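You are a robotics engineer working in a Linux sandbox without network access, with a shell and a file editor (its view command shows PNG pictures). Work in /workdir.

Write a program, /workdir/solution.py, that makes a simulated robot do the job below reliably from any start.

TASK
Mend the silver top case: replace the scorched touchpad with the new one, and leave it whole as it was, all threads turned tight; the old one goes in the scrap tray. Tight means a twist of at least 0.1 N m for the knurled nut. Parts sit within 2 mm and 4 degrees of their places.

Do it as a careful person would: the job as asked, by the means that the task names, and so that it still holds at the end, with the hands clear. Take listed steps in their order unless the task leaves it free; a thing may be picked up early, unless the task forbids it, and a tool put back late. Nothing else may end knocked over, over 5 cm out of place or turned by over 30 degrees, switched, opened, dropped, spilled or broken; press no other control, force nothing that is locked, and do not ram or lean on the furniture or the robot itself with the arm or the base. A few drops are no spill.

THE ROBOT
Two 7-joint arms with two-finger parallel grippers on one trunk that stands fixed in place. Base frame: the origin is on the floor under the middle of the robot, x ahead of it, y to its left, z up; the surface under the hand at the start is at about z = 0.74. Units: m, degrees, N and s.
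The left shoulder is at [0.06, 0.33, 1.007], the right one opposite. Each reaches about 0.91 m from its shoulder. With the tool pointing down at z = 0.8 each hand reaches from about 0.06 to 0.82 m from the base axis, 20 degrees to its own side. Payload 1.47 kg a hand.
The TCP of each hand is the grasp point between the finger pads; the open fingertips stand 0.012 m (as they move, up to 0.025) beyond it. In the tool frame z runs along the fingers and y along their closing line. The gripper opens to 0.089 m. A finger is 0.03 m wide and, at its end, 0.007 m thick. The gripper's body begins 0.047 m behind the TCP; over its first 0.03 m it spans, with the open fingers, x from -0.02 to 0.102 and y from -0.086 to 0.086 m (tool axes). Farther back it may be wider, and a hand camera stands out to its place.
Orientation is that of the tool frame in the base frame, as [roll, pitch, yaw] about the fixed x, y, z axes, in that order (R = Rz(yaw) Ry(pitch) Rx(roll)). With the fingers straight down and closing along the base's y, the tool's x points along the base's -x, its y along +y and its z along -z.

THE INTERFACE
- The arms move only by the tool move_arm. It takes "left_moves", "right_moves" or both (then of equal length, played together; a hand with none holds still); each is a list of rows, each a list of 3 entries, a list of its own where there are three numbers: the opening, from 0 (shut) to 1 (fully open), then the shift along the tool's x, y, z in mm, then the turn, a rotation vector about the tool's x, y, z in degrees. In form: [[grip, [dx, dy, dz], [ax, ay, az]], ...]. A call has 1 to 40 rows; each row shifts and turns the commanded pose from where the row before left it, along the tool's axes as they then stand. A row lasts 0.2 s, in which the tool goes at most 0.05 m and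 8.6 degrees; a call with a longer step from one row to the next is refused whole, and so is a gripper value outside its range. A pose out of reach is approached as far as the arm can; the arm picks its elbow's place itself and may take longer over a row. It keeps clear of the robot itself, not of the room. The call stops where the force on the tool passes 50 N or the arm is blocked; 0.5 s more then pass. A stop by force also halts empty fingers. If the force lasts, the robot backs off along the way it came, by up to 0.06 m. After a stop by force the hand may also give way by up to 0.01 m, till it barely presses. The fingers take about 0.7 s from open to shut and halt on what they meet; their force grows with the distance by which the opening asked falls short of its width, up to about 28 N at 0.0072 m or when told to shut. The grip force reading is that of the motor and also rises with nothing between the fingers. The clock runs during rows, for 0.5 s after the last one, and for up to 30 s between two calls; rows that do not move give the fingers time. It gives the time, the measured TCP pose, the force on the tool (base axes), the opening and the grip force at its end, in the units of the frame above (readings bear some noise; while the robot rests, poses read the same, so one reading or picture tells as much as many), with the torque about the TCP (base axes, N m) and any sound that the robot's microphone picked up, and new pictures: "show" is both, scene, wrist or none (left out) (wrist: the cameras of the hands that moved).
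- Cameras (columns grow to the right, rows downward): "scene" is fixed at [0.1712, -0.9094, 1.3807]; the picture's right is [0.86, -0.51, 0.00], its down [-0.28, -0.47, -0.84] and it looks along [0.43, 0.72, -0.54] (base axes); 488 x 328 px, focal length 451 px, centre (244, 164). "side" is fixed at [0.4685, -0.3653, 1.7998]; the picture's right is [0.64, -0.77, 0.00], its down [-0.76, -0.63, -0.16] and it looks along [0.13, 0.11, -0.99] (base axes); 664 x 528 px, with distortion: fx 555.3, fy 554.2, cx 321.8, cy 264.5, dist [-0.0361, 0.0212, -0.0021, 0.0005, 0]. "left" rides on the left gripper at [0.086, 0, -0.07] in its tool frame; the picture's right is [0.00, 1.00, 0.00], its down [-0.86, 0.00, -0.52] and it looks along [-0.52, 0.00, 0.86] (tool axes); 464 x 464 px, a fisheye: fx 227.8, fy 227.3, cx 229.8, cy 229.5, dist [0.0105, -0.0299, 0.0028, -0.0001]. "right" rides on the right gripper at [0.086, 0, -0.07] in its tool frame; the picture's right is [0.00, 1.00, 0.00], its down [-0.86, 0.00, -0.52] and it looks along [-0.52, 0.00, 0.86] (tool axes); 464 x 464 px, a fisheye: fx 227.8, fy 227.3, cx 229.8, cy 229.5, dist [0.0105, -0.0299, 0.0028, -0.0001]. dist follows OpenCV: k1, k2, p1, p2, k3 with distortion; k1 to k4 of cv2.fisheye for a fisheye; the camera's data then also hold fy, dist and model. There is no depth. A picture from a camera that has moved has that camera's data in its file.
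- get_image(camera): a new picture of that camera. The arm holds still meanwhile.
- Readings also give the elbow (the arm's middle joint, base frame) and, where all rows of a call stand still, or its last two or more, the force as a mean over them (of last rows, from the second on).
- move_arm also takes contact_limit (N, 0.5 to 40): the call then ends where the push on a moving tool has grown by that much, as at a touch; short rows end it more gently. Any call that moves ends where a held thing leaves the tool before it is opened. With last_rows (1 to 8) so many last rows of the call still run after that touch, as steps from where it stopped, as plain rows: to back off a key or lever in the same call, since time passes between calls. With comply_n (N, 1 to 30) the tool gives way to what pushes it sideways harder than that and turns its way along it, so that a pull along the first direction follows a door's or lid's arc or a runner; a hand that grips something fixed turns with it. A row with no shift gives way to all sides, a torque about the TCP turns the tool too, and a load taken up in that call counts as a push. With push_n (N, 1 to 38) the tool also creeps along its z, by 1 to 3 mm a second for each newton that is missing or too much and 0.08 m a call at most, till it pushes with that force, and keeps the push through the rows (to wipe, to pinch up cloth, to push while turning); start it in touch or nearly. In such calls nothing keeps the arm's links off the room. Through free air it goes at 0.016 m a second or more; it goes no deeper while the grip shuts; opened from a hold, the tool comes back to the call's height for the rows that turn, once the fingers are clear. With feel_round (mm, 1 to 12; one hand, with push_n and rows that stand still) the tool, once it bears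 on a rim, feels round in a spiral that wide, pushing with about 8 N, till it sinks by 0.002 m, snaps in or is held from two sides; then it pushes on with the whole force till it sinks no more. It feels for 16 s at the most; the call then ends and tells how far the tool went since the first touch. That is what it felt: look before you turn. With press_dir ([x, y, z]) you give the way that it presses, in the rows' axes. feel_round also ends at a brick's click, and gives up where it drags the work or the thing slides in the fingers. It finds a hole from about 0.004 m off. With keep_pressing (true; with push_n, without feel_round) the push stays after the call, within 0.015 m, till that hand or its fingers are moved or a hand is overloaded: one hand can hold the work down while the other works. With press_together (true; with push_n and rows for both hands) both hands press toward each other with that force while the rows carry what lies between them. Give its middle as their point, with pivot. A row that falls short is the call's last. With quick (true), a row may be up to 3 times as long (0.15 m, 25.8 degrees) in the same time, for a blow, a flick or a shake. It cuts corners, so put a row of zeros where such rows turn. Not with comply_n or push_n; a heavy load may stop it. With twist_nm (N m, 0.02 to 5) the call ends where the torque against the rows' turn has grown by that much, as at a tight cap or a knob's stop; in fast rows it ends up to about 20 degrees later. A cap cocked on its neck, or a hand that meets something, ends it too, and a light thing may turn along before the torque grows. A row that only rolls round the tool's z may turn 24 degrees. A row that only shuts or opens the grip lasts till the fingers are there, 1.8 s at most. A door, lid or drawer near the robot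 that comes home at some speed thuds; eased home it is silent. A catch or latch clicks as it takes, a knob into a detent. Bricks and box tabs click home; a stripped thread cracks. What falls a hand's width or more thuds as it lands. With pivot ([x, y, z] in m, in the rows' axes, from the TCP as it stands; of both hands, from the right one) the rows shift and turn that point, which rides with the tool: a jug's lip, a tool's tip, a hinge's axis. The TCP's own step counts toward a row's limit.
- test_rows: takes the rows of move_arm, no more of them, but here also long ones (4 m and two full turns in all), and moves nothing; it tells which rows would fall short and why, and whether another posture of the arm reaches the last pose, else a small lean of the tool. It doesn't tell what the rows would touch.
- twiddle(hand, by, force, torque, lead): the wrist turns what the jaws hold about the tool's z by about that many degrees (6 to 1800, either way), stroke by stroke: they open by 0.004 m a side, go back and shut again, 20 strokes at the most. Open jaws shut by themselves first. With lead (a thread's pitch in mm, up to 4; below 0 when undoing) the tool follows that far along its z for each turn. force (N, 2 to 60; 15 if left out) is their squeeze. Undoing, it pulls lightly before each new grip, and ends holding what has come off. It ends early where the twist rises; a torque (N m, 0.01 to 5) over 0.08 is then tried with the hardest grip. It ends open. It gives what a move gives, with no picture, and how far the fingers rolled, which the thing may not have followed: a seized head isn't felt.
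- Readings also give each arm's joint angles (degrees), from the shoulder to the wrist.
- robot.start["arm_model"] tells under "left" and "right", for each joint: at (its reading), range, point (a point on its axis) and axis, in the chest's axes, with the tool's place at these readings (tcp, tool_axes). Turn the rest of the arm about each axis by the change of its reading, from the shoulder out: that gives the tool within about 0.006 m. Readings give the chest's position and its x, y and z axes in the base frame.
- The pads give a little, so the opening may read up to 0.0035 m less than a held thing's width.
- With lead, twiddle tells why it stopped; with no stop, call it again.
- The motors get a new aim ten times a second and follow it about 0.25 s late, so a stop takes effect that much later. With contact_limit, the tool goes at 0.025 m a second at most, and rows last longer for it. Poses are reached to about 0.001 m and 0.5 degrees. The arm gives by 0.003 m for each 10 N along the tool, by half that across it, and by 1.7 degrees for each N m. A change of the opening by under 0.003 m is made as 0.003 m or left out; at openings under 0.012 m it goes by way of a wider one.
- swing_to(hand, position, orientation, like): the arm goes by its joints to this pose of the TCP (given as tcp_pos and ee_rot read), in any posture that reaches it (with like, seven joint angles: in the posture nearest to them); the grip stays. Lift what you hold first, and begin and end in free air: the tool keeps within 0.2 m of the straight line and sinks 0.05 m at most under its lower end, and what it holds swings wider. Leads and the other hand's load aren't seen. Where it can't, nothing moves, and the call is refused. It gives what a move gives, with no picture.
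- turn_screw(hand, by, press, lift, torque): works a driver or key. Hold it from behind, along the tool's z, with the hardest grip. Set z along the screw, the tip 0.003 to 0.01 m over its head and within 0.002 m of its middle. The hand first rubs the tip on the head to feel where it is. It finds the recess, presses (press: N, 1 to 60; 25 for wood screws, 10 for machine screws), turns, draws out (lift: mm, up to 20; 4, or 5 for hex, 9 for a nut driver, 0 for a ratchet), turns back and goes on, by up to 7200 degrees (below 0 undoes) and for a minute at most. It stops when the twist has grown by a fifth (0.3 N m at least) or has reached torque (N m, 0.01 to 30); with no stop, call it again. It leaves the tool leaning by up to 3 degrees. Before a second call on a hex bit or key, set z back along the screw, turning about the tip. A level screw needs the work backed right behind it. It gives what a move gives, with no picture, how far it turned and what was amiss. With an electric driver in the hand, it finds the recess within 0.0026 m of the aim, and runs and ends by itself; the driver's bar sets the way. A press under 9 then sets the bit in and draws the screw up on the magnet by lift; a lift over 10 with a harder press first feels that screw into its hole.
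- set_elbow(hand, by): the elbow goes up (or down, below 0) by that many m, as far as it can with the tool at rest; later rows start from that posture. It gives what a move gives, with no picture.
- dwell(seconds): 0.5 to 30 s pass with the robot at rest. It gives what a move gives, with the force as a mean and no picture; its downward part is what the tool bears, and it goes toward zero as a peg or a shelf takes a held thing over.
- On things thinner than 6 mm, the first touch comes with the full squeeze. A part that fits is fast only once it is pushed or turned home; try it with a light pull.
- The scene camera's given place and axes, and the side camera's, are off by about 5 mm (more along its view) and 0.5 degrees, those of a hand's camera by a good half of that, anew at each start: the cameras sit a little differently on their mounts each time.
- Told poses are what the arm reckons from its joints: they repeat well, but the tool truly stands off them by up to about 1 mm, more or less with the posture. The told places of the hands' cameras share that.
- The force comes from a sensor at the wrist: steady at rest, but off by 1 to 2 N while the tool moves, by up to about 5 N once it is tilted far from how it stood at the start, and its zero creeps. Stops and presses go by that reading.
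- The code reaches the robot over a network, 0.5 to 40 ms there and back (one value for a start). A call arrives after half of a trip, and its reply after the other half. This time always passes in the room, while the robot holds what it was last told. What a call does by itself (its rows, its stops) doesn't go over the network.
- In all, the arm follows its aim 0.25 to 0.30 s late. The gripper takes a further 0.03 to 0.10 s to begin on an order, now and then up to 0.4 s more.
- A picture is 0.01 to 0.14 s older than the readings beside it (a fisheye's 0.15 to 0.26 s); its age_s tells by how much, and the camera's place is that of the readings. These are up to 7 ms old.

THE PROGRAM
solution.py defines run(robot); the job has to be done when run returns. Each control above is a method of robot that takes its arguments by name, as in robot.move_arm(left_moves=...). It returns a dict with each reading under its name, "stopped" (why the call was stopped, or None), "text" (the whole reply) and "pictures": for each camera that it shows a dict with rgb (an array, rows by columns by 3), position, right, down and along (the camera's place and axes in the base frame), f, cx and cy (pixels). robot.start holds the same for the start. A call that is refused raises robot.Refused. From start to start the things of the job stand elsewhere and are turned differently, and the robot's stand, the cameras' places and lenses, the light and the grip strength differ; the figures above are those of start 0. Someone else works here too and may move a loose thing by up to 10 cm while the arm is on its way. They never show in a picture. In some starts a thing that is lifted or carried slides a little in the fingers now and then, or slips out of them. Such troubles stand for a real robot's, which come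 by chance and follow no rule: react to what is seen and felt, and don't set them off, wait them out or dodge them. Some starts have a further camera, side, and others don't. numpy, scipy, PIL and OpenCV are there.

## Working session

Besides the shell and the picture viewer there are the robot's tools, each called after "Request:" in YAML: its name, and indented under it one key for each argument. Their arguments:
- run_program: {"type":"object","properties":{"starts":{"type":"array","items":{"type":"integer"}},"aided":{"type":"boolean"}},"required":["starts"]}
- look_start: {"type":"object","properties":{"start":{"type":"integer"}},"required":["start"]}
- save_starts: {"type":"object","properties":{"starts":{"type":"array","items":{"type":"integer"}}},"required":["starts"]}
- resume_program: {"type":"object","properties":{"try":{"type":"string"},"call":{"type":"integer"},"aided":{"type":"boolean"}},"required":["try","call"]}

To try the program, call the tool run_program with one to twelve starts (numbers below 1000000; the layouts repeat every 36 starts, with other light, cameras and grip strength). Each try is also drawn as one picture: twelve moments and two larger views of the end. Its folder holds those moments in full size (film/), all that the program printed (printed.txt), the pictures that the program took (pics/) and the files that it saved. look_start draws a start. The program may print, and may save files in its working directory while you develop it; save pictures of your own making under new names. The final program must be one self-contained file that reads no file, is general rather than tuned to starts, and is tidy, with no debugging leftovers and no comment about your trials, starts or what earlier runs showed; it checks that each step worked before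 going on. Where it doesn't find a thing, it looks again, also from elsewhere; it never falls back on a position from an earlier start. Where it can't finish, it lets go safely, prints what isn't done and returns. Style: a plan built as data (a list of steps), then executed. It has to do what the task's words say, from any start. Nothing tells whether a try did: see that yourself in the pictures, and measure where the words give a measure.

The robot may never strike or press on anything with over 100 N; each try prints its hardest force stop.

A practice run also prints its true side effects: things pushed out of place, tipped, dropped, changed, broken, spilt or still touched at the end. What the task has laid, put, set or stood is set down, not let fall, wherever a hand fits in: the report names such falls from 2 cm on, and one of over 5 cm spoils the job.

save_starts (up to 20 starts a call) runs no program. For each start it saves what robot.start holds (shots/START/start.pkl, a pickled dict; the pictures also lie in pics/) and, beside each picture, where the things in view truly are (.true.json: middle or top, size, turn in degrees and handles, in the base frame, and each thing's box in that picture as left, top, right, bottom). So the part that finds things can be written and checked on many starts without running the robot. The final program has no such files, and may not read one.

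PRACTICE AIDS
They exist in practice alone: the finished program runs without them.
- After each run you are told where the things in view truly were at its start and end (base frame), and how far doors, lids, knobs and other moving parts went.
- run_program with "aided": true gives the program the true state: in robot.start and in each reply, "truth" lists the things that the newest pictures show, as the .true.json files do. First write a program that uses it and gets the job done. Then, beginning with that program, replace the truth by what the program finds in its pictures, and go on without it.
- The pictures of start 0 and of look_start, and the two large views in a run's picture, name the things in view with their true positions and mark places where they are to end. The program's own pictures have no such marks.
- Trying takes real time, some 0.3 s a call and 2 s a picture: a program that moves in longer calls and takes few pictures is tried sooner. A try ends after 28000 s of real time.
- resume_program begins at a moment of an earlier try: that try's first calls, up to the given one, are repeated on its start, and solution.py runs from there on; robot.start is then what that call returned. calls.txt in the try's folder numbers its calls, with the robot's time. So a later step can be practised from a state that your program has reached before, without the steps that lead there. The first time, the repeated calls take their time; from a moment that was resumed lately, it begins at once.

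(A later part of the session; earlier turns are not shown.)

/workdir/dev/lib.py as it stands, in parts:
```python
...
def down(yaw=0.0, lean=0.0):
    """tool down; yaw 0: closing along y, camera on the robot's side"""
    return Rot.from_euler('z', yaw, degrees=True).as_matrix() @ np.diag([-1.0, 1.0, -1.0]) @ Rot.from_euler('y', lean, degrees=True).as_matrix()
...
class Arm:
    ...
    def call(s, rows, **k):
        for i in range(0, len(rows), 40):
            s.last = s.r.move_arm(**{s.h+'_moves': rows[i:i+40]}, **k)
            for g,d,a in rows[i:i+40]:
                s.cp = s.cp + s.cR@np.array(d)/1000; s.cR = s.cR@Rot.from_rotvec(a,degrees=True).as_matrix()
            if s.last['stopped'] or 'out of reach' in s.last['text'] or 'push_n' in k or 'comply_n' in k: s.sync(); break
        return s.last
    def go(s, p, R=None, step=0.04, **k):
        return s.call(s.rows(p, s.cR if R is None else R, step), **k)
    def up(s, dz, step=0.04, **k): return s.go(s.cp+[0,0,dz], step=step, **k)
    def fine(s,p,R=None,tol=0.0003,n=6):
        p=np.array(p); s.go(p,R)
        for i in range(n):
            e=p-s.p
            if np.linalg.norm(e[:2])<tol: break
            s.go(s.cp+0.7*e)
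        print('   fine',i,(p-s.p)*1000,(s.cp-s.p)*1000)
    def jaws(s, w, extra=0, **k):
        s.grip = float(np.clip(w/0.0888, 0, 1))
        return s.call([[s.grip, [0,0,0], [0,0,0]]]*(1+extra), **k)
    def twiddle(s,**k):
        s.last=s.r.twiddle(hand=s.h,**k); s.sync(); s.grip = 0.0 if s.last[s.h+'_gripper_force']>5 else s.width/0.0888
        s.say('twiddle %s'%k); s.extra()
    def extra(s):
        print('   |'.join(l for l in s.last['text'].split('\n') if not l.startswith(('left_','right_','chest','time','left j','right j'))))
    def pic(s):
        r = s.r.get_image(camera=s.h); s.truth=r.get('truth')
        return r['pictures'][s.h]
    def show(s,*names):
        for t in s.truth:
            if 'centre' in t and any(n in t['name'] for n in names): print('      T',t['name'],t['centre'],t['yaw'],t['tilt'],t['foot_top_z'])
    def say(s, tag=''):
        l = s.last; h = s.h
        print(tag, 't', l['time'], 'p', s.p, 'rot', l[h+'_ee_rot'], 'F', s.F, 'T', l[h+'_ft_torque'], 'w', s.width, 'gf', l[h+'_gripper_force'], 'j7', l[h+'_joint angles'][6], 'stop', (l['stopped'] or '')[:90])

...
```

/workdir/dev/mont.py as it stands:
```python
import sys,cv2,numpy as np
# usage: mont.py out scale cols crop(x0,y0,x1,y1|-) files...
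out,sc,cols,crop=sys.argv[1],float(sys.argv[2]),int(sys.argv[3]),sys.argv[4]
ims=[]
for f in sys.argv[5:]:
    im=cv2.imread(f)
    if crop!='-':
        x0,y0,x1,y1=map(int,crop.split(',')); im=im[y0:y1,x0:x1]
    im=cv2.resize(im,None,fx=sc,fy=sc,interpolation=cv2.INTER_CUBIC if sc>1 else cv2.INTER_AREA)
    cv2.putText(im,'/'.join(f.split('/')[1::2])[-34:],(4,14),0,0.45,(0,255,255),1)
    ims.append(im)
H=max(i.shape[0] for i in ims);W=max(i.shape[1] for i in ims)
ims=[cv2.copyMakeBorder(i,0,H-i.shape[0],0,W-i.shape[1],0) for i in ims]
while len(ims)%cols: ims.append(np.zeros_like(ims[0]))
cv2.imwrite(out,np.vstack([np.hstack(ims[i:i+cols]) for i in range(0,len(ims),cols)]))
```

```bash
cd /workdir; cat $(ls -d runs/* | tail -1)/printed.txt | cut -c1-400
```

```text
   fine 4 [ 0.  -0.1 -0.8] [ 0.42 -0.1  -1.29]
   fine 5 [ 0.  -0.3 -0.5] [ 0.42 -0.86 -1.34]
at t 16.4 p [ 0.504  -0.3197  0.7815] rot [180.0, 0.0, 89.9] F [ 0.  -0.2  0.1] T [0.02, 0.0, 0.01] w 0.0276 gf 0.0 j7 -108.0 stop 
grip t 17.8 p [ 0.5045 -0.3204  0.7815] rot [-180.0, 0.0, 89.8] F [ 0.  -1.3  0.2] T [-0.05, 0.04, 0.01] w 0.018 gf 28.3 j7 -108.1 stop 
      T knurled nut [0.504, -0.179, 0.758] -90.0 0 [0.753, 0.764]
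      T knurled nut [0.504, -0.319, 0.758] -90.0 0 [0.753, 0.764]
twiddle {'by': -360, 'lead': -0.8, 'force': 30} t 49.2 p [ 0.5037 -0.3191  0.7828] rot [-179.9, 0.0, 90.3] F [-0.1 -0.2  0.5] T [0.02, -0.01, 0.01] w 0.028 gf 0.1 j7 -96.7 stop 
fingers rolled: -360.0   |strokes: 3
      T knurled nut [0.503, -0.18, 0.758] -90.0 0 [0.753, 0.764]
      T knurled nut [0.504, -0.32, 0.759] -90.0 0 [0.753, 0.764]
twiddle {'by': -360, 'lead': -0.8, 'force': 30} t 81.9 p [ 0.504  -0.3199  0.7842] rot [-179.9, 0.4, 90.4] F [ 0.2 -0.1  0.3] T [0.01, 0.03, 0.0] w 0.028 gf 0.1 j7 -90.9 stop 
fingers rolled: -360.0   |strokes: 3
      T knurled nut [0.504, -0.179, 0.758] -90.0 0 [0.753, 0.764]
      T knurled nut [0.504, -0.319, 0.76] -90.0 0 [0.754, 0.765]
twiddle {'by': -360, 'lead': -0.8, 'force': 30} t 114.6 p [ 0.5038 -0.3194  0.7856] rot [179.7, 0.5, 90.4] F [-0.1  0.   0.5] T [-0.01, 0.0, 0.0] w 0.028 gf 0.1 j7 -87.9 stop 
fingers rolled: -360.0   |strokes: 3
      T knurled nut [0.504, -0.179, 0.758] -90.0 0 [0.753, 0.764]
      T knurled nut [0.504, -0.319, 0.76] -90.0 0 [0.755, 0.766]
twiddle {'by': -360, 'lead': -0.8, 'force': 30} t 147.2 p [ 0.504  -0.3192  0.7869] rot [179.5, 0.9, 90.4] F [ 0.2 -0.2  0.2] T [0.03, 0.03, 0.0] w 0.028 gf 0.0 j7 -85.5 stop 
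fingers rolled: -360.0   |strokes: 3
      T knurled nut [0.504, -0.179, 0.758] -90.0 0 [0.753, 0.764]
      T knurled nut [0.504, -0.319, 0.761] -91.0 0 [0.756, 0.767]
twiddle {'by': -360, 'lead': -0.8, 'force': 30} t 182.7 p [ 0.5033 -0.3198  0.7881] rot [179.2, 0.8, 90.6] F [-0.1  0.   0.4] T [0.0, -0.02, -0.01] w 0.028 gf 0.1 j7 -77.2 stop 
fingers rolled: -360.0   |strokes: 4
      T knurled nut [0.503, -0.18, 0.758] -90.0 0 [0.753, 0.764]
      T knurled nut [0.504, -0.32, 0.762] -92.0 0 [0.757, 0.768]
twiddle {'by': -360, 'lead': -0.8, 'force': 30} t 217.9 p [ 0.5032 -0.3195  0.7891] rot [178.8, 0.8, 91.1] F [0.  0.1 0.7] T [-0.01, 0.0, 0.01] w 0.028 gf 0.1 j7 -77.8 stop 
fingers rolled: -360.0   |strokes: 4
      T knurled nut [0.503, -0.179, 0.758] -90.0 0 [0.753, 0.764]
      T knurled nut [0.504, -0.319, 0.763] -93.0 0 [0.757, 0.768]
twiddle {'by': -360, 'lead': -0.8, 'force': 30} t 225.9 p [ 0.5028 -0.3188  0.7948] rot [-178.6, 1.1, -159.0] F [ 0.  -0.1  0.2] T [0.01, 0.0, 0.01] w 0.018 gf 28.2 j7 -175.4 stop it has come off its thread and is still held
fingers rolled: -110.0   |strokes: 2   |stopped: it has come off its thread and is still held
      T knurled nut [0.503, -0.179, 0.758] -90.0 0 [0.753, 0.764]
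      T knurled nut [0.503, -0.32, 0.769] 16.0 2 [0.763, 0.774]
 t 226.8 p [ 0.5031 -0.3191  0.8245] rot [-178.7, 1.1, -159.0] F [0.  0.3 0.2] T [-0.03, 0.0, 0.01] w 0.018 gf 28.4 j7 -175.4 stop 
      T knurled nut [0.503, -0.179, 0.758] -90.0 0 [0.753, 0.764]
      T knurled nut [0.503, -0.32, 0.798] 16.0 2 [0.792, 0.804]
```

```bash
cd /workdir; ls runs/005_start0/pics/*right.png; python3 dev/mont.py /tmp/a.png 2.5 2 110,150,350,350 $(ls runs/005_start0/pics/*right.png | sed -n '2p;3p;10p;11p')
```

```text
runs/005_start0/pics/000_right.png
runs/005_start0/pics/011_right.png
runs/005_start0/pics/021_right.png
runs/005_start0/pics/024_right.png
runs/005_start0/pics/027_right.png
runs/005_start0/pics/030_right.png
runs/005_start0/pics/033_right.png
runs/005_start0/pics/036_right.png
runs/005_start0/pics/039_right.png
runs/005_start0/pics/041_right.png
runs/005_start0/pics/043_right.png
```

View /tmp/a.png

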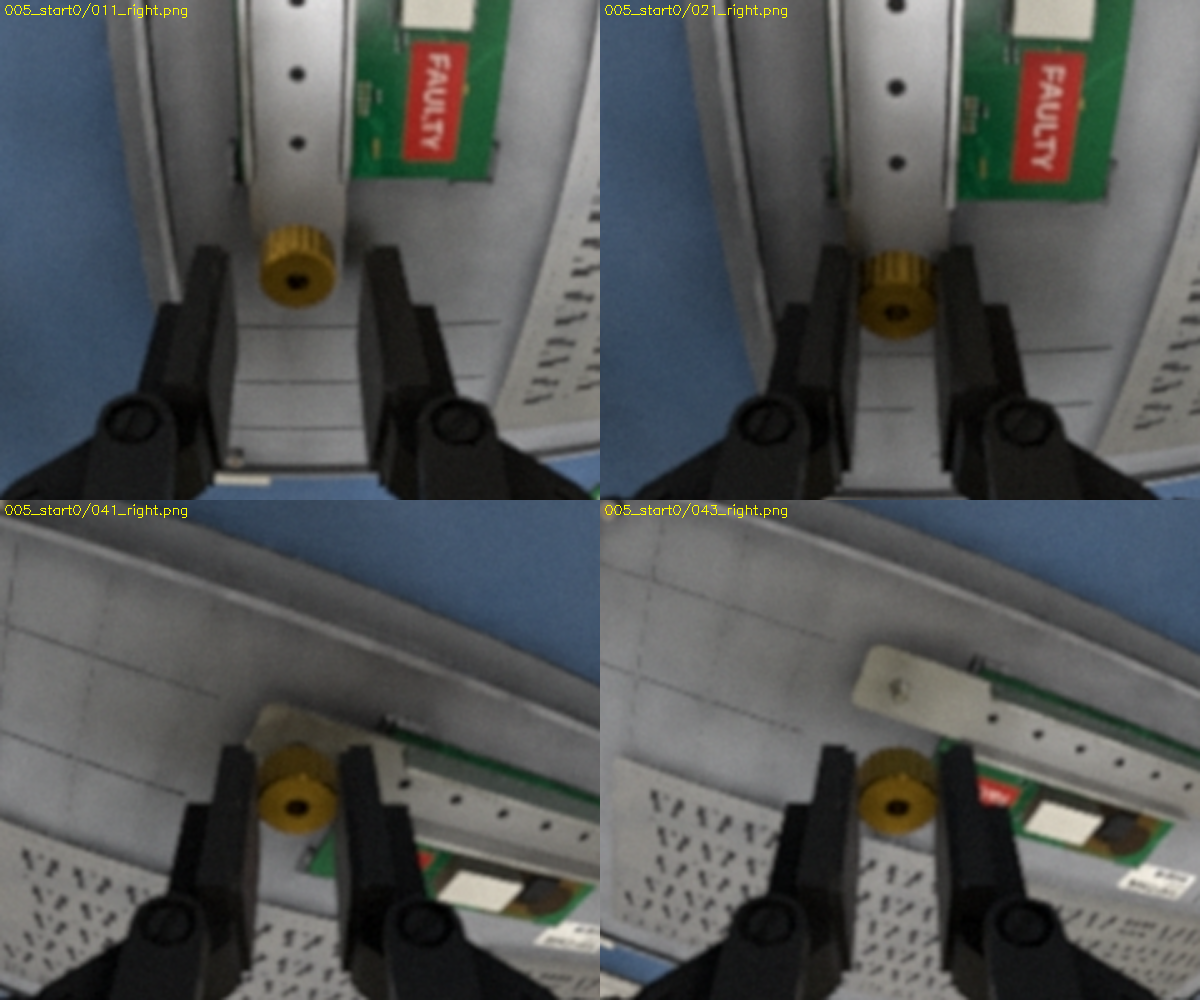

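```bash
cd /workdir; cat > solution.py <<'EOF'
import sys; sys.path.insert(0,'/workdir/dev')
from lib import *
def touch(A,d,lim=2,tag=''):
    A.go(A.cp+[0,0,-d],step=0.001,contact_limit=lim); A.say('touch '+tag); A.extra()
def run(robot):
    A = Arm(robot,'right')
    A.go([0.41,-0.32,0.82],down(-90)); A.go([0.41,-0.32,0.775]); touch(A,0.015); A.pic(); A.show('nut')
    A.jaws(0.03); A.up(0.05); A.pic(); A.show('nut')
    n=np.array([0.5035,-0.1795,0.781])
    A.go(n+[0,0,0.04],down(-90)); A.jaws(0.028)
    A.fine(n+[0,0,0.012]); A.pic()
    A.go(n); A.say('at')
    for i in range(3):
        A.twiddle(by=-1800,lead=-0.8,force=30); A.pic(); A.show('nut')
        if A.last['right_gripper_force']>5: break
    A.up(0.03); A.say(); A.pic(); A.show('nut')
    A.go([0.41,-0.18,0.82],down(-90)); A.go([0.41,-0.18,0.775]); touch(A,0.015); A.pic(); A.show('nut')
    A.jaws(0.03); A.up(0.05); A.pic(); A.show('nut')
    # bracket
    b=np.array([0.5035,-0.2495,0.7535+0.025])
    A.go(b+[0.05,0,0.02],down(0)); A.pic(); A.show('bracket')
    A.go(b+[0,0,0.02],down(-90)); A.jaws(0.032); A.pic()
    A.fine(b); A.say(); A.jaws(0,2); A.say('grip'); A.pic(); A.show('bracket')
    A.up(0.012,step=0.002); A.say('lift'); A.extra(); A.pic(); A.show('bracket')
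    A.up(0.04); A.pic(); A.show('bracket')
    A.go([0.35,-0.25,0.82]); A.go([0.35,-0.25,0.775]); touch(A,0.015); A.pic(); A.show('bracket')
    A.jaws(0.034); A.up(0.05); A.pic(); A.show('bracket')
    # old pad
    c=np.array([0.5335,-0.2495,0.7525+0.025])
    A.go(c+[0.02,0,0.025],down(0)); A.pic()
    A.go(c+[0,0,0.02],down(-90)); A.jaws(0.024); A.pic()
    A.fine(c); A.say(); A.jaws(0,2); A.say('grip'); A.pic(); A.show('scorched')
    A.up(0.012,step=0.002); A.say('lift'); A.extra(); A.pic(); A.show('scorched')
    A.up(0.05); A.pic(); A.show('scorched')
    A.go([0.645,0.05,0.84]); A.say(); A.extra(); A.go([0.645,0.05,0.785]); touch(A,0.015); A.pic(); A.show('scorched')
    A.jaws(0.03); A.up(0.06); A.pic(); A.show('scorched')
    A.jaws(0.0888)
    A.go(c+[0.03,0,0.02],down(0)); A.pic()
    A.go(c+[-0.03,0,0.02],down(0,-20)); A.pic()
    A.go(c+[0.0,-0.03,0.02],down(-90)); A.pic()
EOF
```

```text
(no output)
```

Request:
resume_program:
  try: "005_start0"
  call: 34
  aided: true

```text
start 0: the program ran to its end; ended at 480 s after 84 calls; force stops 1, the hardest at 50 N; side effects: none; picture: runs/006_start0/film.png
truly, at the start (base frame, m): new touchpad middle [0.668, -0.532, 0.746], turned 76.0 degrees; touchpad bracket middle [0.504, -0.25, 0.756], turned -90.0 degrees; knurled nut middle [0.504, -0.18, 0.758], turned -90.0 degrees; knurled nut middle [0.504, -0.32, 0.758], turned -90.0 degrees; scorched touchpad middle [0.52, -0.25, 0.753], turned -90.0 degrees; scrap tray top [0.64, 0.06, 0.744], turned -90.0 degrees; scrap tray middle [0.64, 0.06, 0.752], turned -90.0 degrees; silver top case middle [0.59, -0.25, 0.752], turned -90.0 degrees; pink foam rest middle [0.515, -0.525, 0.745], turned -90.0 degrees
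truly, at the end (base frame, m): new touchpad middle [0.668, -0.532, 0.746], turned 76.0 degrees; touchpad bracket middle [0.347, -0.25, 0.745], turned -90.0 degrees; knurled nut middle [0.41, -0.181, 0.745], turned -91.0 degrees; knurled nut middle [0.41, -0.319, 0.745], turned -95.0 degrees; scorched touchpad middle [0.634, 0.049, 0.75], turned -90.0 degrees; scrap tray top [0.64, 0.06, 0.744], turned -90.0 degrees; silver top case middle [0.591, -0.25, 0.752], turned -90.0 degrees; pink foam rest middle [0.515, -0.525, 0.745], turned -90.0 degrees; touchpad leaflet middle [0.865, -0.322, 0.873], turned -89.0 degrees; scrap tray middle [0.64, 0.06, 0.752], turned -90.0 degrees
0.02, 0.01] w 0.022 gf 28.1 j7 -95.2 stop stopped in row 1 (right hand): the force on the tool passed its limit at 50 N (the reading
      T touchpad bracket [0.505, -0.251, 0.756] -90.0 2 [0.75, 0.762]
lift t 439.5 p [ 0.5032 -0.2493  0.7944] rot [177.0, -0.5, 89.6] F [0.2 0.2 0.2] T [-0.04, 0.03, 0.0] w 0.022 gf 27.8 j7 -93.7 stop 
stops so far: 1, the hardest at 50 N
      T touchpad bracket [0.504, -0.251, 0.767] -90.0 2 [0.762, 0.773]
      T touchpad bracket [0.505, -0.251, 0.808] -90.0 2 [0.802, 0.814]
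touch  t 443.8 p [ 0.3502 -0.2501  0.7744] rot [177.0, -0.5, 89.6] F [ 0.1 -0.1  1. ] T [0.0, 0.04, 0.02] w 0.0 gf 22.7 j7 -58.7 stop stopped in row 3 (right hand): the force on the tool changed by as much as was asked; the 
stops so far: 1, the hardest at 50 N   |stopped in row 3 (right hand): the force on the tool changed by as much as was asked; the commanded pose now lies on the row's line, as far along as the tool got
      T touchpad bracket [0.347, -0.25, 0.745] -89.0 0 [0.74, 0.75]
      T touchpad bracket [0.347, -0.25, 0.745] -90.0 0 [0.74, 0.75]
   fine 4 [-0.1 -0.1  1.2] [-0.31  0.25  1.13]
 t 456.7 p [ 0.5336 -0.2494  0.7763] rot [-179.9, 0.3, 90.1] F [ 0.1 -0.1  0.6] T [0.0, 0.0, 0.01] w 0.024 gf 0.1 j7 -98.8 stop 
grip t 458.3 p [ 0.5321 -0.2491  0.7773] rot [-179.7, 0.2, 90.1] F [-2.8 -0.1  1.4] T [0.02, 0.09, 0.01] w 0.014 gf 28.2 j7 -98.7 stop 
      T scorched touchpad [0.521, -0.25, 0.753] -90.0 0 [0.747, 0.759]
lift t 460.3 p [ 0.5331 -0.2492  0.789 ] rot [-179.9, 0.2, 90.1] F [0.5 0.  0.1] T [-0.01, 0.06, 0.0] w 0.014 gf 28.2 j7 -96.8 stop 
stops so far: 1, the hardest at 50 N
      T scorched touchpad [0.522, -0.25, 0.765] -90.0 0 [0.759, 0.771]
      T scorched touchpad [0.522, -0.25, 0.814] -90.0 0 [0.808, 0.82]
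 t 463.4 p [0.6456 0.0504 0.8387] rot [-179.9, 0.3, 90.0] F [0.1 0.1 0.4] T [0.0, -0.01, 0.0] w 0.014 gf 27.7 j7 -67.3 stop 
stops so far: 1, the hardest at 50 N
touch  t 467.8 p [0.6453 0.0498 0.7743] rot [-179.8, 0.2, 90.1] F [0.4 0.  1. ] T [-0.01, 0.08, 0.01] w 0.014 gf 28.1 j7 -67.9 stop stopped in row 14 (right hand): the force on the tool changed by as much as was asked; the
stops so far: 1, the hardest at 50 N   |stopped in row 14 (right hand): the force on the tool changed by as much as was asked; the commanded pose now lies on the row's line, as far along as the tool got
      T scorched touchpad [0.634, 0.049, 0.75] -90.0 0 [0.744, 0.756]
      T scorched touchpad [0.634, 0.049, 0.75] -90.0 0 [0.744, 0.756]
```

```bash
cd /workdir; cat $(ls -d runs/* | tail -1)/printed.txt | cut -c1-250 | head -62
```

```text
touch  t 233.1 p [ 0.4098 -0.3193  0.7715] rot [180.0, 0.2, 90.2] F [0.  0.  0.9] T [0.03, -0.01, 0.01] w 0.018 gf 28.2 j7 -97.6 stop stopped in row 6 (right hand): the force on the tool changed by as much as was asked; the 
stopped in row 6 (right hand): the force on the tool changed by as much as was asked; the commanded pose now lies on the row's line, as far along as the tool got
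      T knurled nut [0.503, -0.179, 0.758] -90.0 0 [0.753, 0.764]
      T knurled nut [0.41, -0.319, 0.746] -95.0 1 [0.74, 0.751]
      T knurled nut [0.503, -0.179, 0.758] -90.0 0 [0.753, 0.764]
      T knurled nut [0.41, -0.319, 0.745] -95.0 0 [0.74, 0.751]
   fine 2 [ 0.1 -0.2  0.1] [-0.6   0.99 -0.53]
at t 240.6 p [ 0.5043 -0.1812  0.7813] rot [-180.0, -0.2, 89.7] F [0.3 0.1 0.7] T [-0.01, 0.05, 0.01] w 0.0268 gf 0.0 j7 -96.5 stop 
twiddle {'by': -1800, 'lead': -0.8, 'force': 30} t 313.0 p [ 0.503  -0.1794  0.7842] rot [-179.3, -0.5, 159.6] F [0.2 0.1 0.5] T [-0.01, 0.02, 0.0] w 0.028 gf 0.0 j7 -165.3 stop 
fingers rolled: -970.0   |strokes: 6
      T knurled nut [0.503, -0.18, 0.76] 159.0 0 [0.755, 0.766]
      T knurled nut [0.41, -0.319, 0.745] -95.0 0 [0.74, 0.751]
twiddle {'by': -1800, 'lead': -0.8, 'force': 30} t 385.0 p [ 0.504  -0.1789  0.7861] rot [-178.7, -0.4, 159.9] F [ 0.3 -0.1  0.3] T [0.02, 0.02, 0.01] w 0.028 gf 0.0 j7 -164.9 stop 
fingers rolled: -900.0   |strokes: 6
      T knurled nut [0.504, -0.18, 0.762] -21.0 0 [0.757, 0.768]
      T knurled nut [0.41, -0.319, 0.745] -95.0 0 [0.74, 0.751]
twiddle {'by': -1800, 'lead': -0.8, 'force': 30} t 415.2 p [ 0.5043 -0.1796  0.7911] rot [-178.7, -0.9, 170.0] F [ 0.3 -0.1  0.4] T [0.03, 0.03, 0.0] w 0.018 gf 27.7 j7 -171.3 stop it has come off its thread and is still held
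fingers rolled: -370.0   |strokes: 3   |stopped: it has come off its thread and is still held
      T knurled nut [0.504, -0.18, 0.768] -12.0 2 [0.762, 0.774]
      T knurled nut [0.41, -0.319, 0.745] -95.0 0 [0.74, 0.751]
 t 416.0 p [ 0.5042 -0.1801  0.821 ] rot [-178.7, -0.9, 170.0] F [0.1 0.2 0.3] T [-0.03, 0.0, 0.0] w 0.018 gf 28.5 j7 -168.2 stop 
      T knurled nut [0.504, -0.181, 0.798] -12.0 2 [0.792, 0.804]
      T knurled nut [0.41, -0.319, 0.745] -95.0 0 [0.74, 0.751]
touch  t 422.1 p [ 0.4095 -0.1807  0.7689] rot [-179.9, 0.1, 90.5] F [ 0.3 -0.1  0.5] T [0.01, 0.0, 0.02] w 0.018 gf 27.6 j7 -93.0 stop stopped in row 9 (right hand): the force on the tool changed by as much as was asked; the 
stopped in row 9 (right hand): the force on the tool changed by as much as was asked; the commanded pose now lies on the row's line, as far along as the tool got
      T knurled nut [0.41, -0.181, 0.746] -91.0 1 [0.74, 0.751]
      T knurled nut [0.41, -0.319, 0.745] -95.0 0 [0.74, 0.751]
      T knurled nut [0.41, -0.181, 0.745] -91.0 0 [0.74, 0.751]
      T knurled nut [0.41, -0.319, 0.745] -95.0 0 [0.74, 0.751]
      T touchpad bracket [0.503, -0.251, 0.756] -90.0 0 [0.751, 0.761]
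   fine 5 [-2.4 -0.2 -2.6] [-14.86  -0.76 -17.44]
 t 436.6 p [ 0.5059 -0.2493  0.7811] rot [177.0, -0.4, 89.5] F [ 7.8 -2.2 29.1] T [-0.19, -0.69, 0.1] w 0.0336 gf 6.7 j7 -95.5 stop 
grip t 437.6 p [ 0.5036 -0.2494  0.7828] rot [177.0, -0.4, 89.6] F [0.3 0.3 0.5] T [-0.04, 0.02, 0.01] w 0.022 gf 28.1 j7 -95.2 stop stopped in row 1 (right hand): the force on the tool passed its limit at 50 N (the reading
      T touchpad bracket [0.505, -0.251, 0.756] -90.0 2 [0.75, 0.762]
lift t 439.5 p [ 0.5032 -0.2493  0.7944] rot [177.0, -0.5, 89.6] F [0.2 0.2 0.2] T [-0.04, 0.03, 0.0] w 0.022 gf 27.8 j7 -93.7 stop 
stops so far: 1, the hardest at 50 N
      T touchpad bracket [0.504, -0.251, 0.767] -90.0 2 [0.762, 0.773]
      T touchpad bracket [0.505, -0.251, 0.808] -90.0 2 [0.802, 0.814]
touch  t 443.8 p [ 0.3502 -0.2501  0.7744] rot [177.0, -0.5, 89.6] F [ 0.1 -0.1  1. ] T [0.0, 0.04, 0.02] w 0.0 gf 22.7 j7 -58.7 stop stopped in row 3 (right hand): the force on the tool changed by as much as was asked; the 
stops so far: 1, the hardest at 50 N   |stopped in row 3 (right hand): the force on the tool changed by as much as was asked; the commanded pose now lies on the row's line, as far along as the tool got
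      T touchpad bracket [0.347, -0.25, 0.745] -89.0 0 [0.74, 0.75]
      T touchpad bracket [0.347, -0.25, 0.745] -90.0 0 [0.74, 0.75]
   fine 4 [-0.1 -0.1  1.2] [-0.31  0.25  1.13]
 t 456.7 p [ 0.5336 -0.2494  0.7763] rot [-179.9, 0.3, 90.1] F [ 0.1 -0.1  0.6] T [0.0, 0.0, 0.01] w 0.024 gf 0.1 j7 -98.8 stop 
grip t 458.3 p [ 0.5321 -0.2491  0.7773] rot [-179.7, 0.2, 90.1] F [-2.8 -0.1  1.4] T [0.02, 0.09, 0.01] w 0.014 gf 28.2 j7 -98.7 stop 
      T scorched touchpad [0.521, -0.25, 0.753] -90.0 0 [0.747, 0.759]
lift t 460.3 p [ 0.5331 -0.2492  0.789 ] rot [-179.9, 0.2, 90.1] F [0.5 0.  0.1] T [-0.01, 0.06, 0.0] w 0.014 gf 28.2 j7 -96.8 stop 
stops so far: 1, the hardest at 50 N
      T scorched touchpad [0.522, -0.25, 0.765] -90.0 0 [0.759, 0.771]
      T scorched touchpad [0.522, -0.25, 0.814] -90.0 0 [0.808, 0.82]
 t 463.4 p [0.6456 0.0504 0.8387] rot [-179.9, 0.3, 90.0] F [0.1 0.1 0.4] T [0.0, -0.01, 0.0] w 0.014 gf 27.7 j7 -67.3 stop 
stops so far: 1, the hardest at 50 N
touch  t 467.8 p [0.6453 0.0498 0.7743] rot [-179.8, 0.2, 90.1] F [0.4 0.  1. ] T [-0.01, 0.08, 0.01] w 0.014 gf 28.1 j7 -67.9 stop stopped in row 14 (right hand): the force on the tool changed by as much as was asked; the
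stops so far: 1, the hardest at 50 N   |stopped in row 14 (right hand): the force on the tool changed by as much as was asked; the commanded pose now lies on the row's line, as far along as the tool got
      T scorched touchpad [0.634, 0.049, 0.75] -90.0 0 [0.744, 0.756]
      T scorched touchpad [0.634, 0.049, 0.75] -90.0 0 [0.744, 0.756]
```

```bash
cd /workdir; ls runs/006_start0/pics/*right.png | xargs -n1 basename | tr '\n' ' '; P=($(ls runs/006_start0/pics/*right.png)); n=${#P[@]}; python3 dev/mont.py /tmp/a.png 1.7 3 60,90,400,370 ${P[$((n-16))]} ${P[$((n-12))]} ${P[$((n-6))]} ${P[$((n-3))]} ${P[$((n-2))]} ${P[$((n-1))]}
```

```text
044_right.png 049_right.png 052_right.png 058_right.png 062_right.png 065_right.png 068_right.png 070_right.png 074_right.png 077_right.png 079_right.png 082_right.png 092_right.png 094_right.png 096_right.png 100_right.png 103_right.png 105_right.png 108_right.png 115_right.png 117_right.png 120_right.png 124_right.png 127_right.png 130_right.png 132_right.png 134_right.png 
```

View /tmp/a.png

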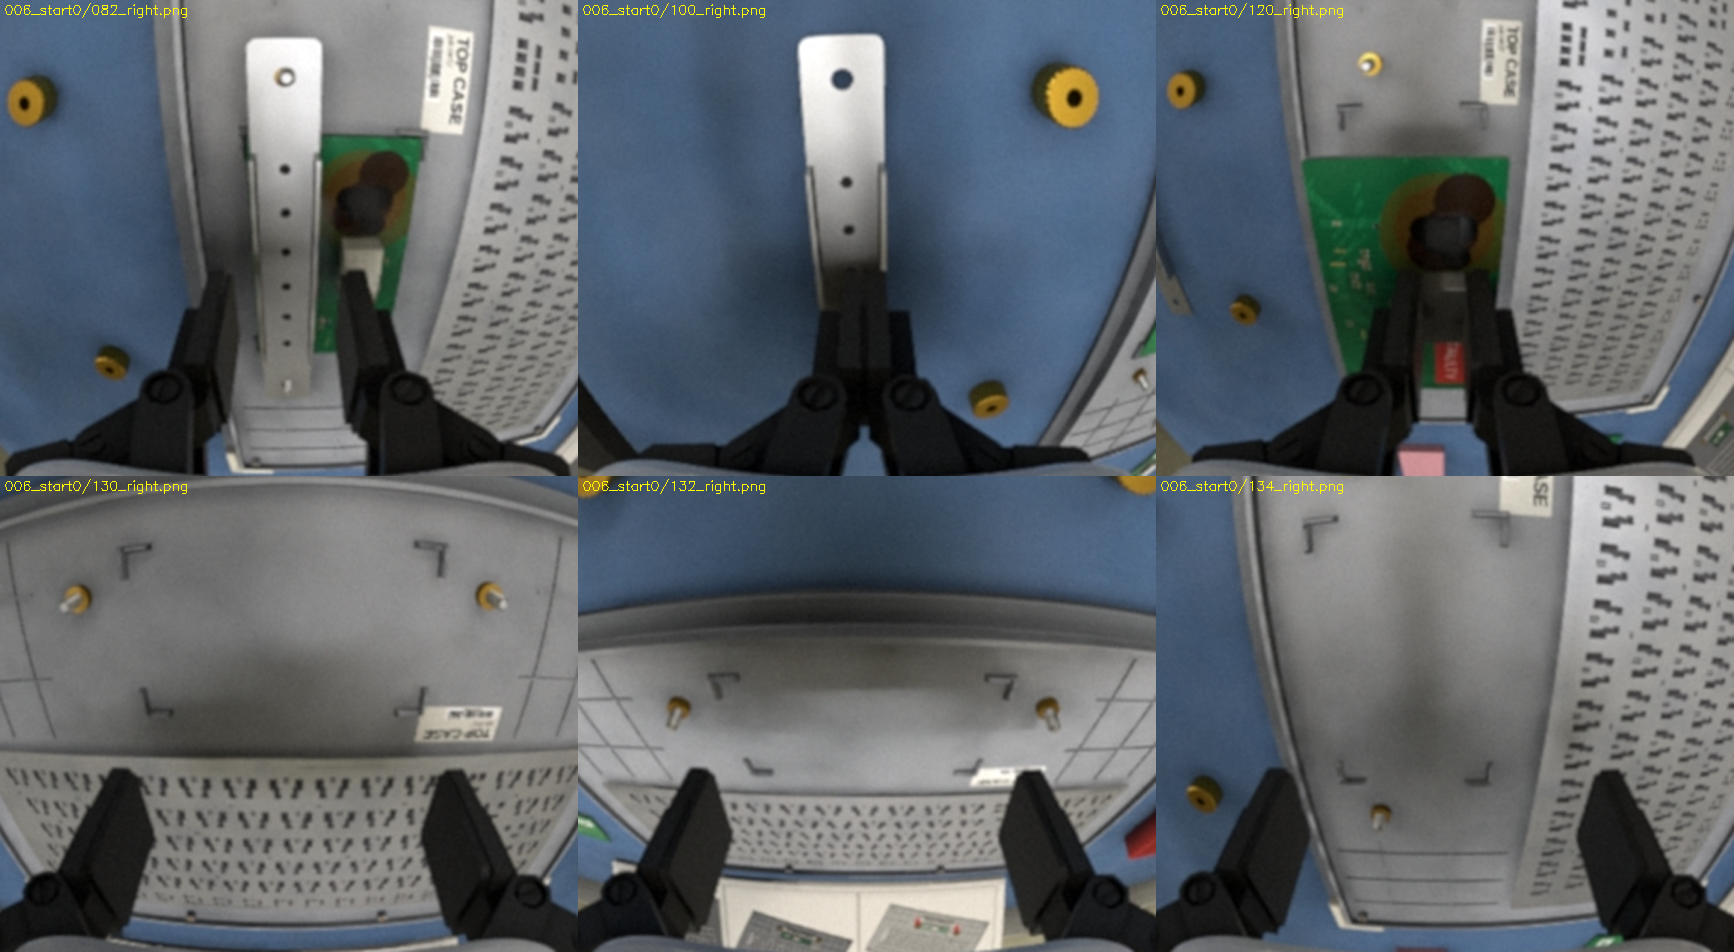

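```bash
cd /workdir; tail -2 runs/006_start0/calls.txt; cat > solution.py <<'EOF'
import sys; sys.path.insert(0,'/workdir/dev')
from lib import *
def touch(A,d,lim=2,tag=''):
    A.go(A.cp+[0,0,-d],step=0.001,contact_limit=lim); A.say('touch '+tag)
def run(robot):
    A = Arm(robot,'right')
    A.up(0.05)
    a=np.radians(166); c=np.array([0.668+0.013*np.cos(a),-0.532+0.013*np.sin(a),0.7455+0.0252])
    A.go(c+[0,0,0.06],down(-104)); A.jaws(0.03); A.pic()
    A.go(c+[0,0,0.012]); A.pic()
    A.go(c,contact_limit=4); A.say(); A.jaws(0,2); A.say('grip'); A.pic(); A.show('new')
    A.up(0.07); A.pic(); A.show('new')
    A.go([0.56,-0.35,0.84],down(-190))
    c=np.array([0.534,-0.25,0.7525+0.025])
    A.go(c+[0,0,0.03],down(-270)); A.pic(); A.show('new','case')
    t=[t for t in A.truth if t['name']=='new touchpad'][0]
    off=np.array([0.521,-0.25,0])-np.array(t['centre']); off[2]=0
    p0=A.p+off; p0[2]=0.785
    for d in [(0,0),(1,0),(2,0),(-1,0),(-2,0),(0,1),(0,2),(0,-1),(0,-2),(0,0)]:
        A.fine(p0+np.array([d[0],d[1],0])/1000); touch(A,0.012,3,str(d)); A.pic(); A.show('new','case'); 
        A.go(np.r_[A.cp[:2],0.785])
    touch(A,0.012,3)
    A.jaws(0.026); A.up(0.03); A.pic(); A.show('new','case')
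EOF
```

```text
117 480.1 s move_arm
118 480.1 s get_image
```

Request:
resume_program:
  try: "006_start0"
  call: 118
  aided: true

```text
start 0: the program ran to its end; ended at 579 s after 99 calls; force stops 1, the hardest at 50 N; side effects: none; picture: runs/007_start0/film.png
truly, at the start (base frame, m): new touchpad middle [0.668, -0.532, 0.746], turned 76.0 degrees; touchpad bracket middle [0.504, -0.25, 0.756], turned -90.0 degrees; knurled nut middle [0.504, -0.18, 0.758], turned -90.0 degrees; knurled nut middle [0.504, -0.32, 0.758], turned -90.0 degrees; scorched touchpad middle [0.52, -0.25, 0.753], turned -90.0 degrees; scrap tray top [0.64, 0.06, 0.744], turned -90.0 degrees; scrap tray middle [0.64, 0.06, 0.752], turned -90.0 degrees; silver top case middle [0.59, -0.25, 0.752], turned -90.0 degrees; pink foam rest middle [0.515, -0.525, 0.745], turned -90.0 degrees
truly, at the end (base frame, m): new touchpad middle [0.543, -0.289, 0.756], turned -67.0 degrees; touchpad bracket middle [0.354, -0.252, 0.745], turned -90.0 degrees; knurled nut middle [0.41, -0.181, 0.745], turned -91.0 degrees; knurled nut middle [0.41, -0.319, 0.745], turned -95.0 degrees; scorched touchpad middle [0.635, 0.05, 0.75], turned -90.0 degrees; scrap tray top [0.64, 0.06, 0.744], turned -90.0 degrees; silver top case middle [0.591, -0.25, 0.752], turned -90.0 degrees; pink foam rest middle [0.515, -0.525, 0.745], turned -90.0 degrees; scrap tray middle [0.64, 0.06, 0.752], turned -90.0 degrees; touchpad leaflet middle [0.865, -0.322, 0.873], turned -89.0 degrees
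 3 [0.747, 0.764]
      T silver top case [0.591, -0.25, 0.752] -90.0 0 [0.744, 0.759]
   fine 5 [ 0.8 -0.2  0.1] [0.31 0.15 0.17]
touch (0, 1) t 541.1 p [ 0.5298 -0.2245  0.7748] rot [180.0, -0.1, -76.3] F [0.4 0.1 1.3] T [-0.01, 0.04, 0.02] w 0.0 gf 22.2 j7 47.0 stop stopped in row 13 (right hand): the force on the tool changed by as much as was asked; the
      T new touchpad [0.53, -0.291, 0.756] -67.0 3 [0.747, 0.764]
      T silver top case [0.591, -0.25, 0.752] -90.0 0 [0.744, 0.759]
   fine 5 [0.  0.3 0.4] [-0.07  0.72  0.26]
touch (0, 2) t 550.3 p [ 0.5299 -0.2235  0.7746] rot [180.0, -0.1, -76.3] F [0.3 0.2 0.9] T [-0.02, 0.04, 0.01] w 0.0 gf 22.4 j7 47.1 stop stopped in row 13 (right hand): the force on the tool changed by as much as was asked; the
      T new touchpad [0.53, -0.291, 0.756] -67.0 3 [0.747, 0.764]
      T silver top case [0.591, -0.25, 0.752] -90.0 0 [0.744, 0.759]
   fine 0 [-0.3  0.  -0.2] [-0.3  0.  -0.2]
touch (0, -1) t 555.1 p [ 0.5298 -0.227   0.7745] rot [180.0, -0.1, -76.3] F [0.5 0.4 1.2] T [-0.05, 0.07, 0.01] w 0.0 gf 22.4 j7 46.7 stop stopped in row 13 (right hand): the force on the tool changed by as much as was asked; the
      T new touchpad [0.53, -0.292, 0.756] -67.0 3 [0.747, 0.764]
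      T silver top case [0.591, -0.25, 0.752] -90.0 0 [0.744, 0.759]
   fine 5 [-0.2  0.5  0. ] [-0.41 -0.13 -0.49]
touch (0, -2) t 564.5 p [ 0.5301 -0.2281  0.7748] rot [180.0, -0.1, -76.3] F [0.3 0.5 1.2] T [-0.06, 0.04, 0.01] w 0.0 gf 22.3 j7 46.5 stop stopped in row 13 (right hand): the force on the tool changed by as much as was asked; the
      T new touchpad [0.53, -0.292, 0.756] -67.0 3 [0.747, 0.764]
      T silver top case [0.591, -0.25, 0.752] -90.0 0 [0.744, 0.759]
   fine 5 [-0.3  0.   0.2] [ 0.19 -0.07  0.41]
touch (0, 0) t 573.0 p [ 0.5303 -0.2255  0.7748] rot [180.0, -0.1, -76.3] F [0.5 0.2 0.9] T [-0.04, 0.05, 0.01] w 0.0 gf 22.2 j7 46.9 stop stopped in row 13 (right hand): the force on the tool changed by as much as was asked; the
      T new touchpad [0.53, -0.292, 0.756] -67.0 3 [0.747, 0.764]
      T silver top case [0.591, -0.25, 0.752] -90.0 0 [0.744, 0.759]
touch  t 577.1 p [ 0.5307 -0.2257  0.7749] rot [180.0, -0.1, -76.3] F [0.3 0.2 1.2] T [-0.01, 0.04, 0.01] w 0.0 gf 21.9 j7 46.9 stop stopped in row 13 (right hand): the force on the tool changed by as much as was asked; the
      T new touchpad [0.543, -0.289, 0.756] -67.0 3 [0.747, 0.765]
      T silver top case [0.591, -0.25, 0.752] -90.0 0 [0.744, 0.759]
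```

```bash
cd /workdir; cat $(ls -d runs/* | tail -1)/printed.txt | cut -c1-170 | head -32
```

```text
 t 487.2 p [ 0.6543 -0.5288  0.7703] rot [-179.6, 0.1, 76.0] F [0.2 0.1 0.8] T [-0.02, 0.02, 0.01] w 0.0304 gf 0.1 j7 -117.3 stop 
grip t 488.8 p [ 0.6544 -0.5288  0.7707] rot [-179.6, 0.1, 76.0] F [0.9 0.  1.6] T [-0.01, 0.04, 0.01] w 0.014 gf 28.0 j7 -117.3 stop 
      T new touchpad [0.665, -0.531, 0.746] 76.0 0 [0.74, 0.752]
      T new touchpad [0.665, -0.531, 0.816] 76.0 0 [0.81, 0.822]
      T new touchpad [0.529, -0.292, 0.755] -67.0 5 [0.747, 0.764]
      T silver top case [0.591, -0.25, 0.752] -90.0 0 [0.744, 0.759]
   fine 0 [-0.1  0.1  0.1] [-0.1  0.1  0.1]
touch (0, 0) t 498.9 p [ 0.5299 -0.2257  0.7749] rot [180.0, -0.1, -76.3] F [0.5 0.2 1.2] T [-0.04, 0.06, 0.0] w 0.0 gf 21.9 j7 46.8 stop stopped in row 13 (right hand): 
      T new touchpad [0.529, -0.291, 0.756] -67.0 3 [0.747, 0.764]
      T silver top case [0.591, -0.25, 0.752] -90.0 0 [0.744, 0.759]
   fine 5 [ 0.1 -0.6  0.1] [-0.18 -0.6  -0.04]
touch (1, 0) t 508.2 p [ 0.5305 -0.2258  0.775 ] rot [180.0, -0.1, -76.3] F [0.4 0.1 1.4] T [-0.02, 0.04, 0.01] w 0.0 gf 21.5 j7 46.8 stop stopped in row 13 (right hand):
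      T new touchpad [0.529, -0.291, 0.756] -67.0 3 [0.747, 0.764]
      T silver top case [0.591, -0.25, 0.752] -90.0 0 [0.744, 0.759]
   fine 5 [ 0.2  0.4 -0.8] [-0.5   0.05 -0.1 ]
touch (2, 0) t 517.5 p [ 0.532  -0.2262  0.7747] rot [180.0, -0.1, -76.3] F [0.4 0.3 1.1] T [-0.04, 0.06, 0.01] w 0.0 gf 21.8 j7 46.8 stop stopped in row 13 (right hand):
      T new touchpad [0.529, -0.291, 0.756] -67.0 3 [0.747, 0.764]
      T silver top case [0.591, -0.25, 0.752] -90.0 0 [0.744, 0.759]
   fine 0 [ 0.  -0.2 -0.1] [ 0.  -0.2 -0.1]
touch (-1, 0) t 522.4 p [ 0.5285 -0.2253  0.7749] rot [180.0, -0.1, -76.3] F [0.4 0.3 1.3] T [-0.04, 0.05, 0.02] w 0.0 gf 22.3 j7 46.8 stop stopped in row 13 (right hand)
      T new touchpad [0.529, -0.291, 0.756] -67.0 3 [0.747, 0.764]
      T silver top case [0.591, -0.25, 0.752] -90.0 0 [0.744, 0.759]
   fine 5 [0.7 0.2 0.2] [0.35 0.13 0.34]
touch (-2, 0) t 531.8 p [ 0.5276 -0.2256  0.7748] rot [180.0, -0.1, -76.3] F [0.3 0.3 1.3] T [-0.05, 0.04, 0.01] w 0.0 gf 21.5 j7 46.7 stop stopped in row 13 (right hand)
      T new touchpad [0.529, -0.291, 0.756] -67.0 3 [0.747, 0.764]
      T silver top case [0.591, -0.25, 0.752] -90.0 0 [0.744, 0.759]
   fine 5 [ 0.8 -0.2  0.1] [0.31 0.15 0.17]
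touch (0, 1) t 541.1 p [ 0.5298 -0.2245  0.7748] rot [180.0, -0.1, -76.3] F [0.4 0.1 1.3] T [-0.01, 0.04, 0.02] w 0.0 gf 22.2 j7 47.0 stop stopped in row 13 (right hand):
      T new touchpad [0.53, -0.291, 0.756] -67.0 3 [0.747, 0.764]
      T silver top case [0.591, -0.25, 0.752] -90.0 0 [0.744, 0.759]
   fine 5 [0.  0.3 0.4] [-0.07  0.72  0.26]
touch (0, 2) t 550.3 p [ 0.5299 -0.2235  0.7746] rot [180.0, -0.1, -76.3] F [0.3 0.2 0.9] T [-0.02, 0.04, 0.01] w 0.0 gf 22.4 j7 47.1 stop stopped in row 13 (right hand):
```

```bash
cd /workdir; sed -n 119,135p runs/007_start0/calls.txt | tr '\n' ';'; python3 - <<'EOF'
s=open('dev/lib.py').read()
s=s.replace("            if s.last['stopped'] or 'out","            if s.last['stopped'] and 'contact_limit' not in k or 'heard' in s.last['text'] or 'sound' in s.last['text']: s.say('!!'); s.extra()\n            if s.last['stopped'] or 'out")
open('dev/lib.py','w').write(s)
EOF
cat > solution.py <<'EOF'
import sys; sys.path.insert(0,'/workdir/dev')
from lib import *
def touch(A,d,lim=2,tag=''):
    A.go(A.cp+[0,0,-d],step=0.001,contact_limit=lim); A.say('touch '+tag)
def run(robot):
    A = Arm(robot,'right')
    A.up(0.05)
    a=np.radians(166); c=np.array([0.668+0.011*np.cos(a),-0.532+0.011*np.sin(a),0.7455+0.0252])
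    A.go(c+[0,0,0.06],down(-104)); A.jaws(0.03)
    A.go(c+[0,0,0.012])
    A.go(c,contact_limit=4); A.say(); A.jaws(0,2); A.say('grip'); A.pic(); A.show('new')
    A.up(0.07); A.pic(); A.show('new')
    for i in range(4):
        for p,y in [([0.56,-0.35,0.83],-190),([0.534,-0.25,0.8075],-270),([0.56,-0.35,0.83],-190),([0.65,-0.53,0.82],-104)]:
            A.go(p,down(y)); A.say(); 
            if y==-270 or A.width<0.01: A.pic(); A.show('new')
            if A.width<0.01: return
EOF
```

```text
119 481.9 s move_arm;120 484.1 s move_arm;121 485.2 s move_arm;122 485.2 s get_image;123 486.2 s move_arm;124 486.2 s get_image;125 487.2 s move_arm;126 488.8 s move_arm;127 488.8 s get_image;128 489.9 s move_arm;129 489.9 s get_image;130 492.6 s move_arm;131 494.7 s move_arm;132 494.7 s get_image;133 495.7 s move_arm;134 498.9 s move_arm;135 498.9 s get_image;
```

Request:
resume_program:
  try: "006_start0"
  call: 118
  aided: true

```text
start 0: the program ran to its end; ended at 506 s after 17 calls; force stops 0; side effects: none; picture: runs/008_start0/film.png
truly, at the start (base frame, m): new touchpad middle [0.668, -0.532, 0.746], turned 76.0 degrees; touchpad bracket middle [0.504, -0.25, 0.756], turned -90.0 degrees; knurled nut middle [0.504, -0.18, 0.758], turned -90.0 degrees; knurled nut middle [0.504, -0.32, 0.758], turned -90.0 degrees; scorched touchpad middle [0.52, -0.25, 0.753], turned -90.0 degrees; scrap tray top [0.64, 0.06, 0.744], turned -90.0 degrees; scrap tray middle [0.64, 0.06, 0.752], turned -90.0 degrees; silver top case middle [0.59, -0.25, 0.752], turned -90.0 degrees; pink foam rest middle [0.515, -0.525, 0.745], turned -90.0 degrees
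truly, at the end (base frame, m): new touchpad middle [0.527, -0.291, 0.756], turned -66.0 degrees; touchpad bracket middle [0.354, -0.252, 0.745], turned -90.0 degrees; knurled nut middle [0.41, -0.181, 0.745], turned -91.0 degrees; knurled nut middle [0.41, -0.319, 0.745], turned -95.0 degrees; scorched touchpad middle [0.635, 0.05, 0.75], turned -90.0 degrees; scrap tray top [0.64, 0.06, 0.744], turned -90.0 degrees; silver top case middle [0.591, -0.25, 0.752], turned -90.0 degrees; pink foam rest middle [0.515, -0.525, 0.745], turned -90.0 degrees; touchpad leaflet middle [0.865, -0.322, 0.873], turned -89.0 degrees; scrap tray middle [0.64, 0.06, 0.752], turned -90.0 degrees
 t 487.2 p [ 0.6566 -0.5289  0.7698] rot [-179.8, 0.1, 75.9] F [0.2 0.  0.7] T [-0.01, 0.02, 0.01] w 0.0304 gf 0.1 j7 -117.1 stop 
grip t 488.6 p [ 0.6564 -0.529   0.7705] rot [-179.8, 0.1, 75.9] F [0.6 0.1 0.8] T [-0.03, 0.04, 0.01] w 0.014 gf 27.4 j7 -117.1 stop 
      T new touchpad [0.667, -0.532, 0.746] 76.0 0 [0.74, 0.752]
      T new touchpad [0.668, -0.531, 0.816] 76.0 0 [0.81, 0.822]
 t 492.4 p [ 0.5598 -0.3503  0.8297] rot [180.0, 0.2, -9.9] F [0.  0.2 0. ] T [-0.01, 0.02, 0.01] w 0.014 gf 28.1 j7 -25.2 stop 
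 t 495.0 p [ 0.5342 -0.2504  0.8069] rot [179.6, 0.0, -90.2] F [ 0.3 -0.2  0.4] T [0.0, 0.04, 0.01] w 0.014 gf 27.9 j7 58.7 stop 
      T new touchpad [0.523, -0.251, 0.782] -90.0 1 [0.776, 0.789]
 t 497.7 p [ 0.5601 -0.3502  0.8288] rot [179.9, 0.3, -10.0] F [0.3 0.  0.2] T [-0.01, 0.05, 0.0] w 0.014 gf 27.7 j7 -24.8 stop 
 t 500.5 p [ 0.6501 -0.5302  0.8188] rot [-179.7, 0.0, 76.1] F [ 0.  -0.1  0.4] T [-0.01, 0.0, 0.0] w 0.014 gf 27.3 j7 -116.7 stop 
 t 503.2 p [ 0.5594 -0.3504  0.8291] rot [179.7, 0.1, -10.0] F [ 0.3 -0.1  0.2] T [0.01, 0.04, 0.01] w 0.014 gf 27.9 j7 -24.9 stop 
!! t 505.5 p [ 0.5378 -0.2673  0.8107] rot [179.9, -0.2, -76.4] F [0.4 0.1 0.9] T [-0.02, 0.06, 0.01] w 0.0 gf 22.8 j7 44.0 stop stopped in row 9 (right hand): the held thing left the tool; the commanded pose is now the
stops so far: 1, the hardest at 50 N   |stopped in row 9 (right hand): the held thing left the tool; the commanded pose is now the measured one
 t 505.5 p [ 0.5378 -0.2673  0.8107] rot [179.9, -0.2, -76.4] F [0.4 0.1 0.9] T [-0.02, 0.06, 0.01] w 0.0 gf 22.8 j7 44.0 stop stopped in row 9 (right hand): the held thing left the tool; the commanded pose is now the
      T new touchpad [0.527, -0.291, 0.756] -66.0 3 [0.747, 0.764]
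```

```bash
cd /workdir; sed -n 119,135p runs/008_start0/calls.txt | tr '\n' ';'; cat > solution.py <<'EOF'
import sys; sys.path.insert(0,'/workdir/dev')
from lib import *
def touch(A,d,lim=2,tag=''):
    A.go(A.cp+[0,0,-d],step=0.001,contact_limit=lim); A.say('touch '+tag)
def run(robot):
    A = Arm(robot,'right')
    p0=np.array([0.532,-0.2497,0.784])
    A.go(p0,down(-270))
    for d in [(0,0),(1,0),(2,0),(0,0),(-1,0),(-2,0),(0,0),(0,1),(0,2),(0,0),(0,-1),(0,-2),(0,0)]:
        A.fine(p0+np.array([d[0],d[1],0])/1000,n=3); touch(A,0.012,3,str(d)); A.pic(); A.show('new','case'); 
        if A.width<0.01: return
        A.go(np.r_[A.cp[:2],0.784])
    touch(A,0.012,3)
    A.jaws(0.026); A.up(0.03); A.pic(); A.show('new','case')
EOF
```

```text
119 481.9 s move_arm;120 484.1 s move_arm;121 485.2 s move_arm;122 486.2 s move_arm;123 487.2 s move_arm;124 488.6 s move_arm;125 488.6 s get_image;126 489.7 s move_arm;127 489.7 s get_image;128 492.4 s move_arm;129 495.0 s move_arm;130 495.0 s get_image;131 497.7 s move_arm;132 500.5 s move_arm;133 503.2 s move_arm;134 505.5 s move_arm;135 505.5 s get_image;
```

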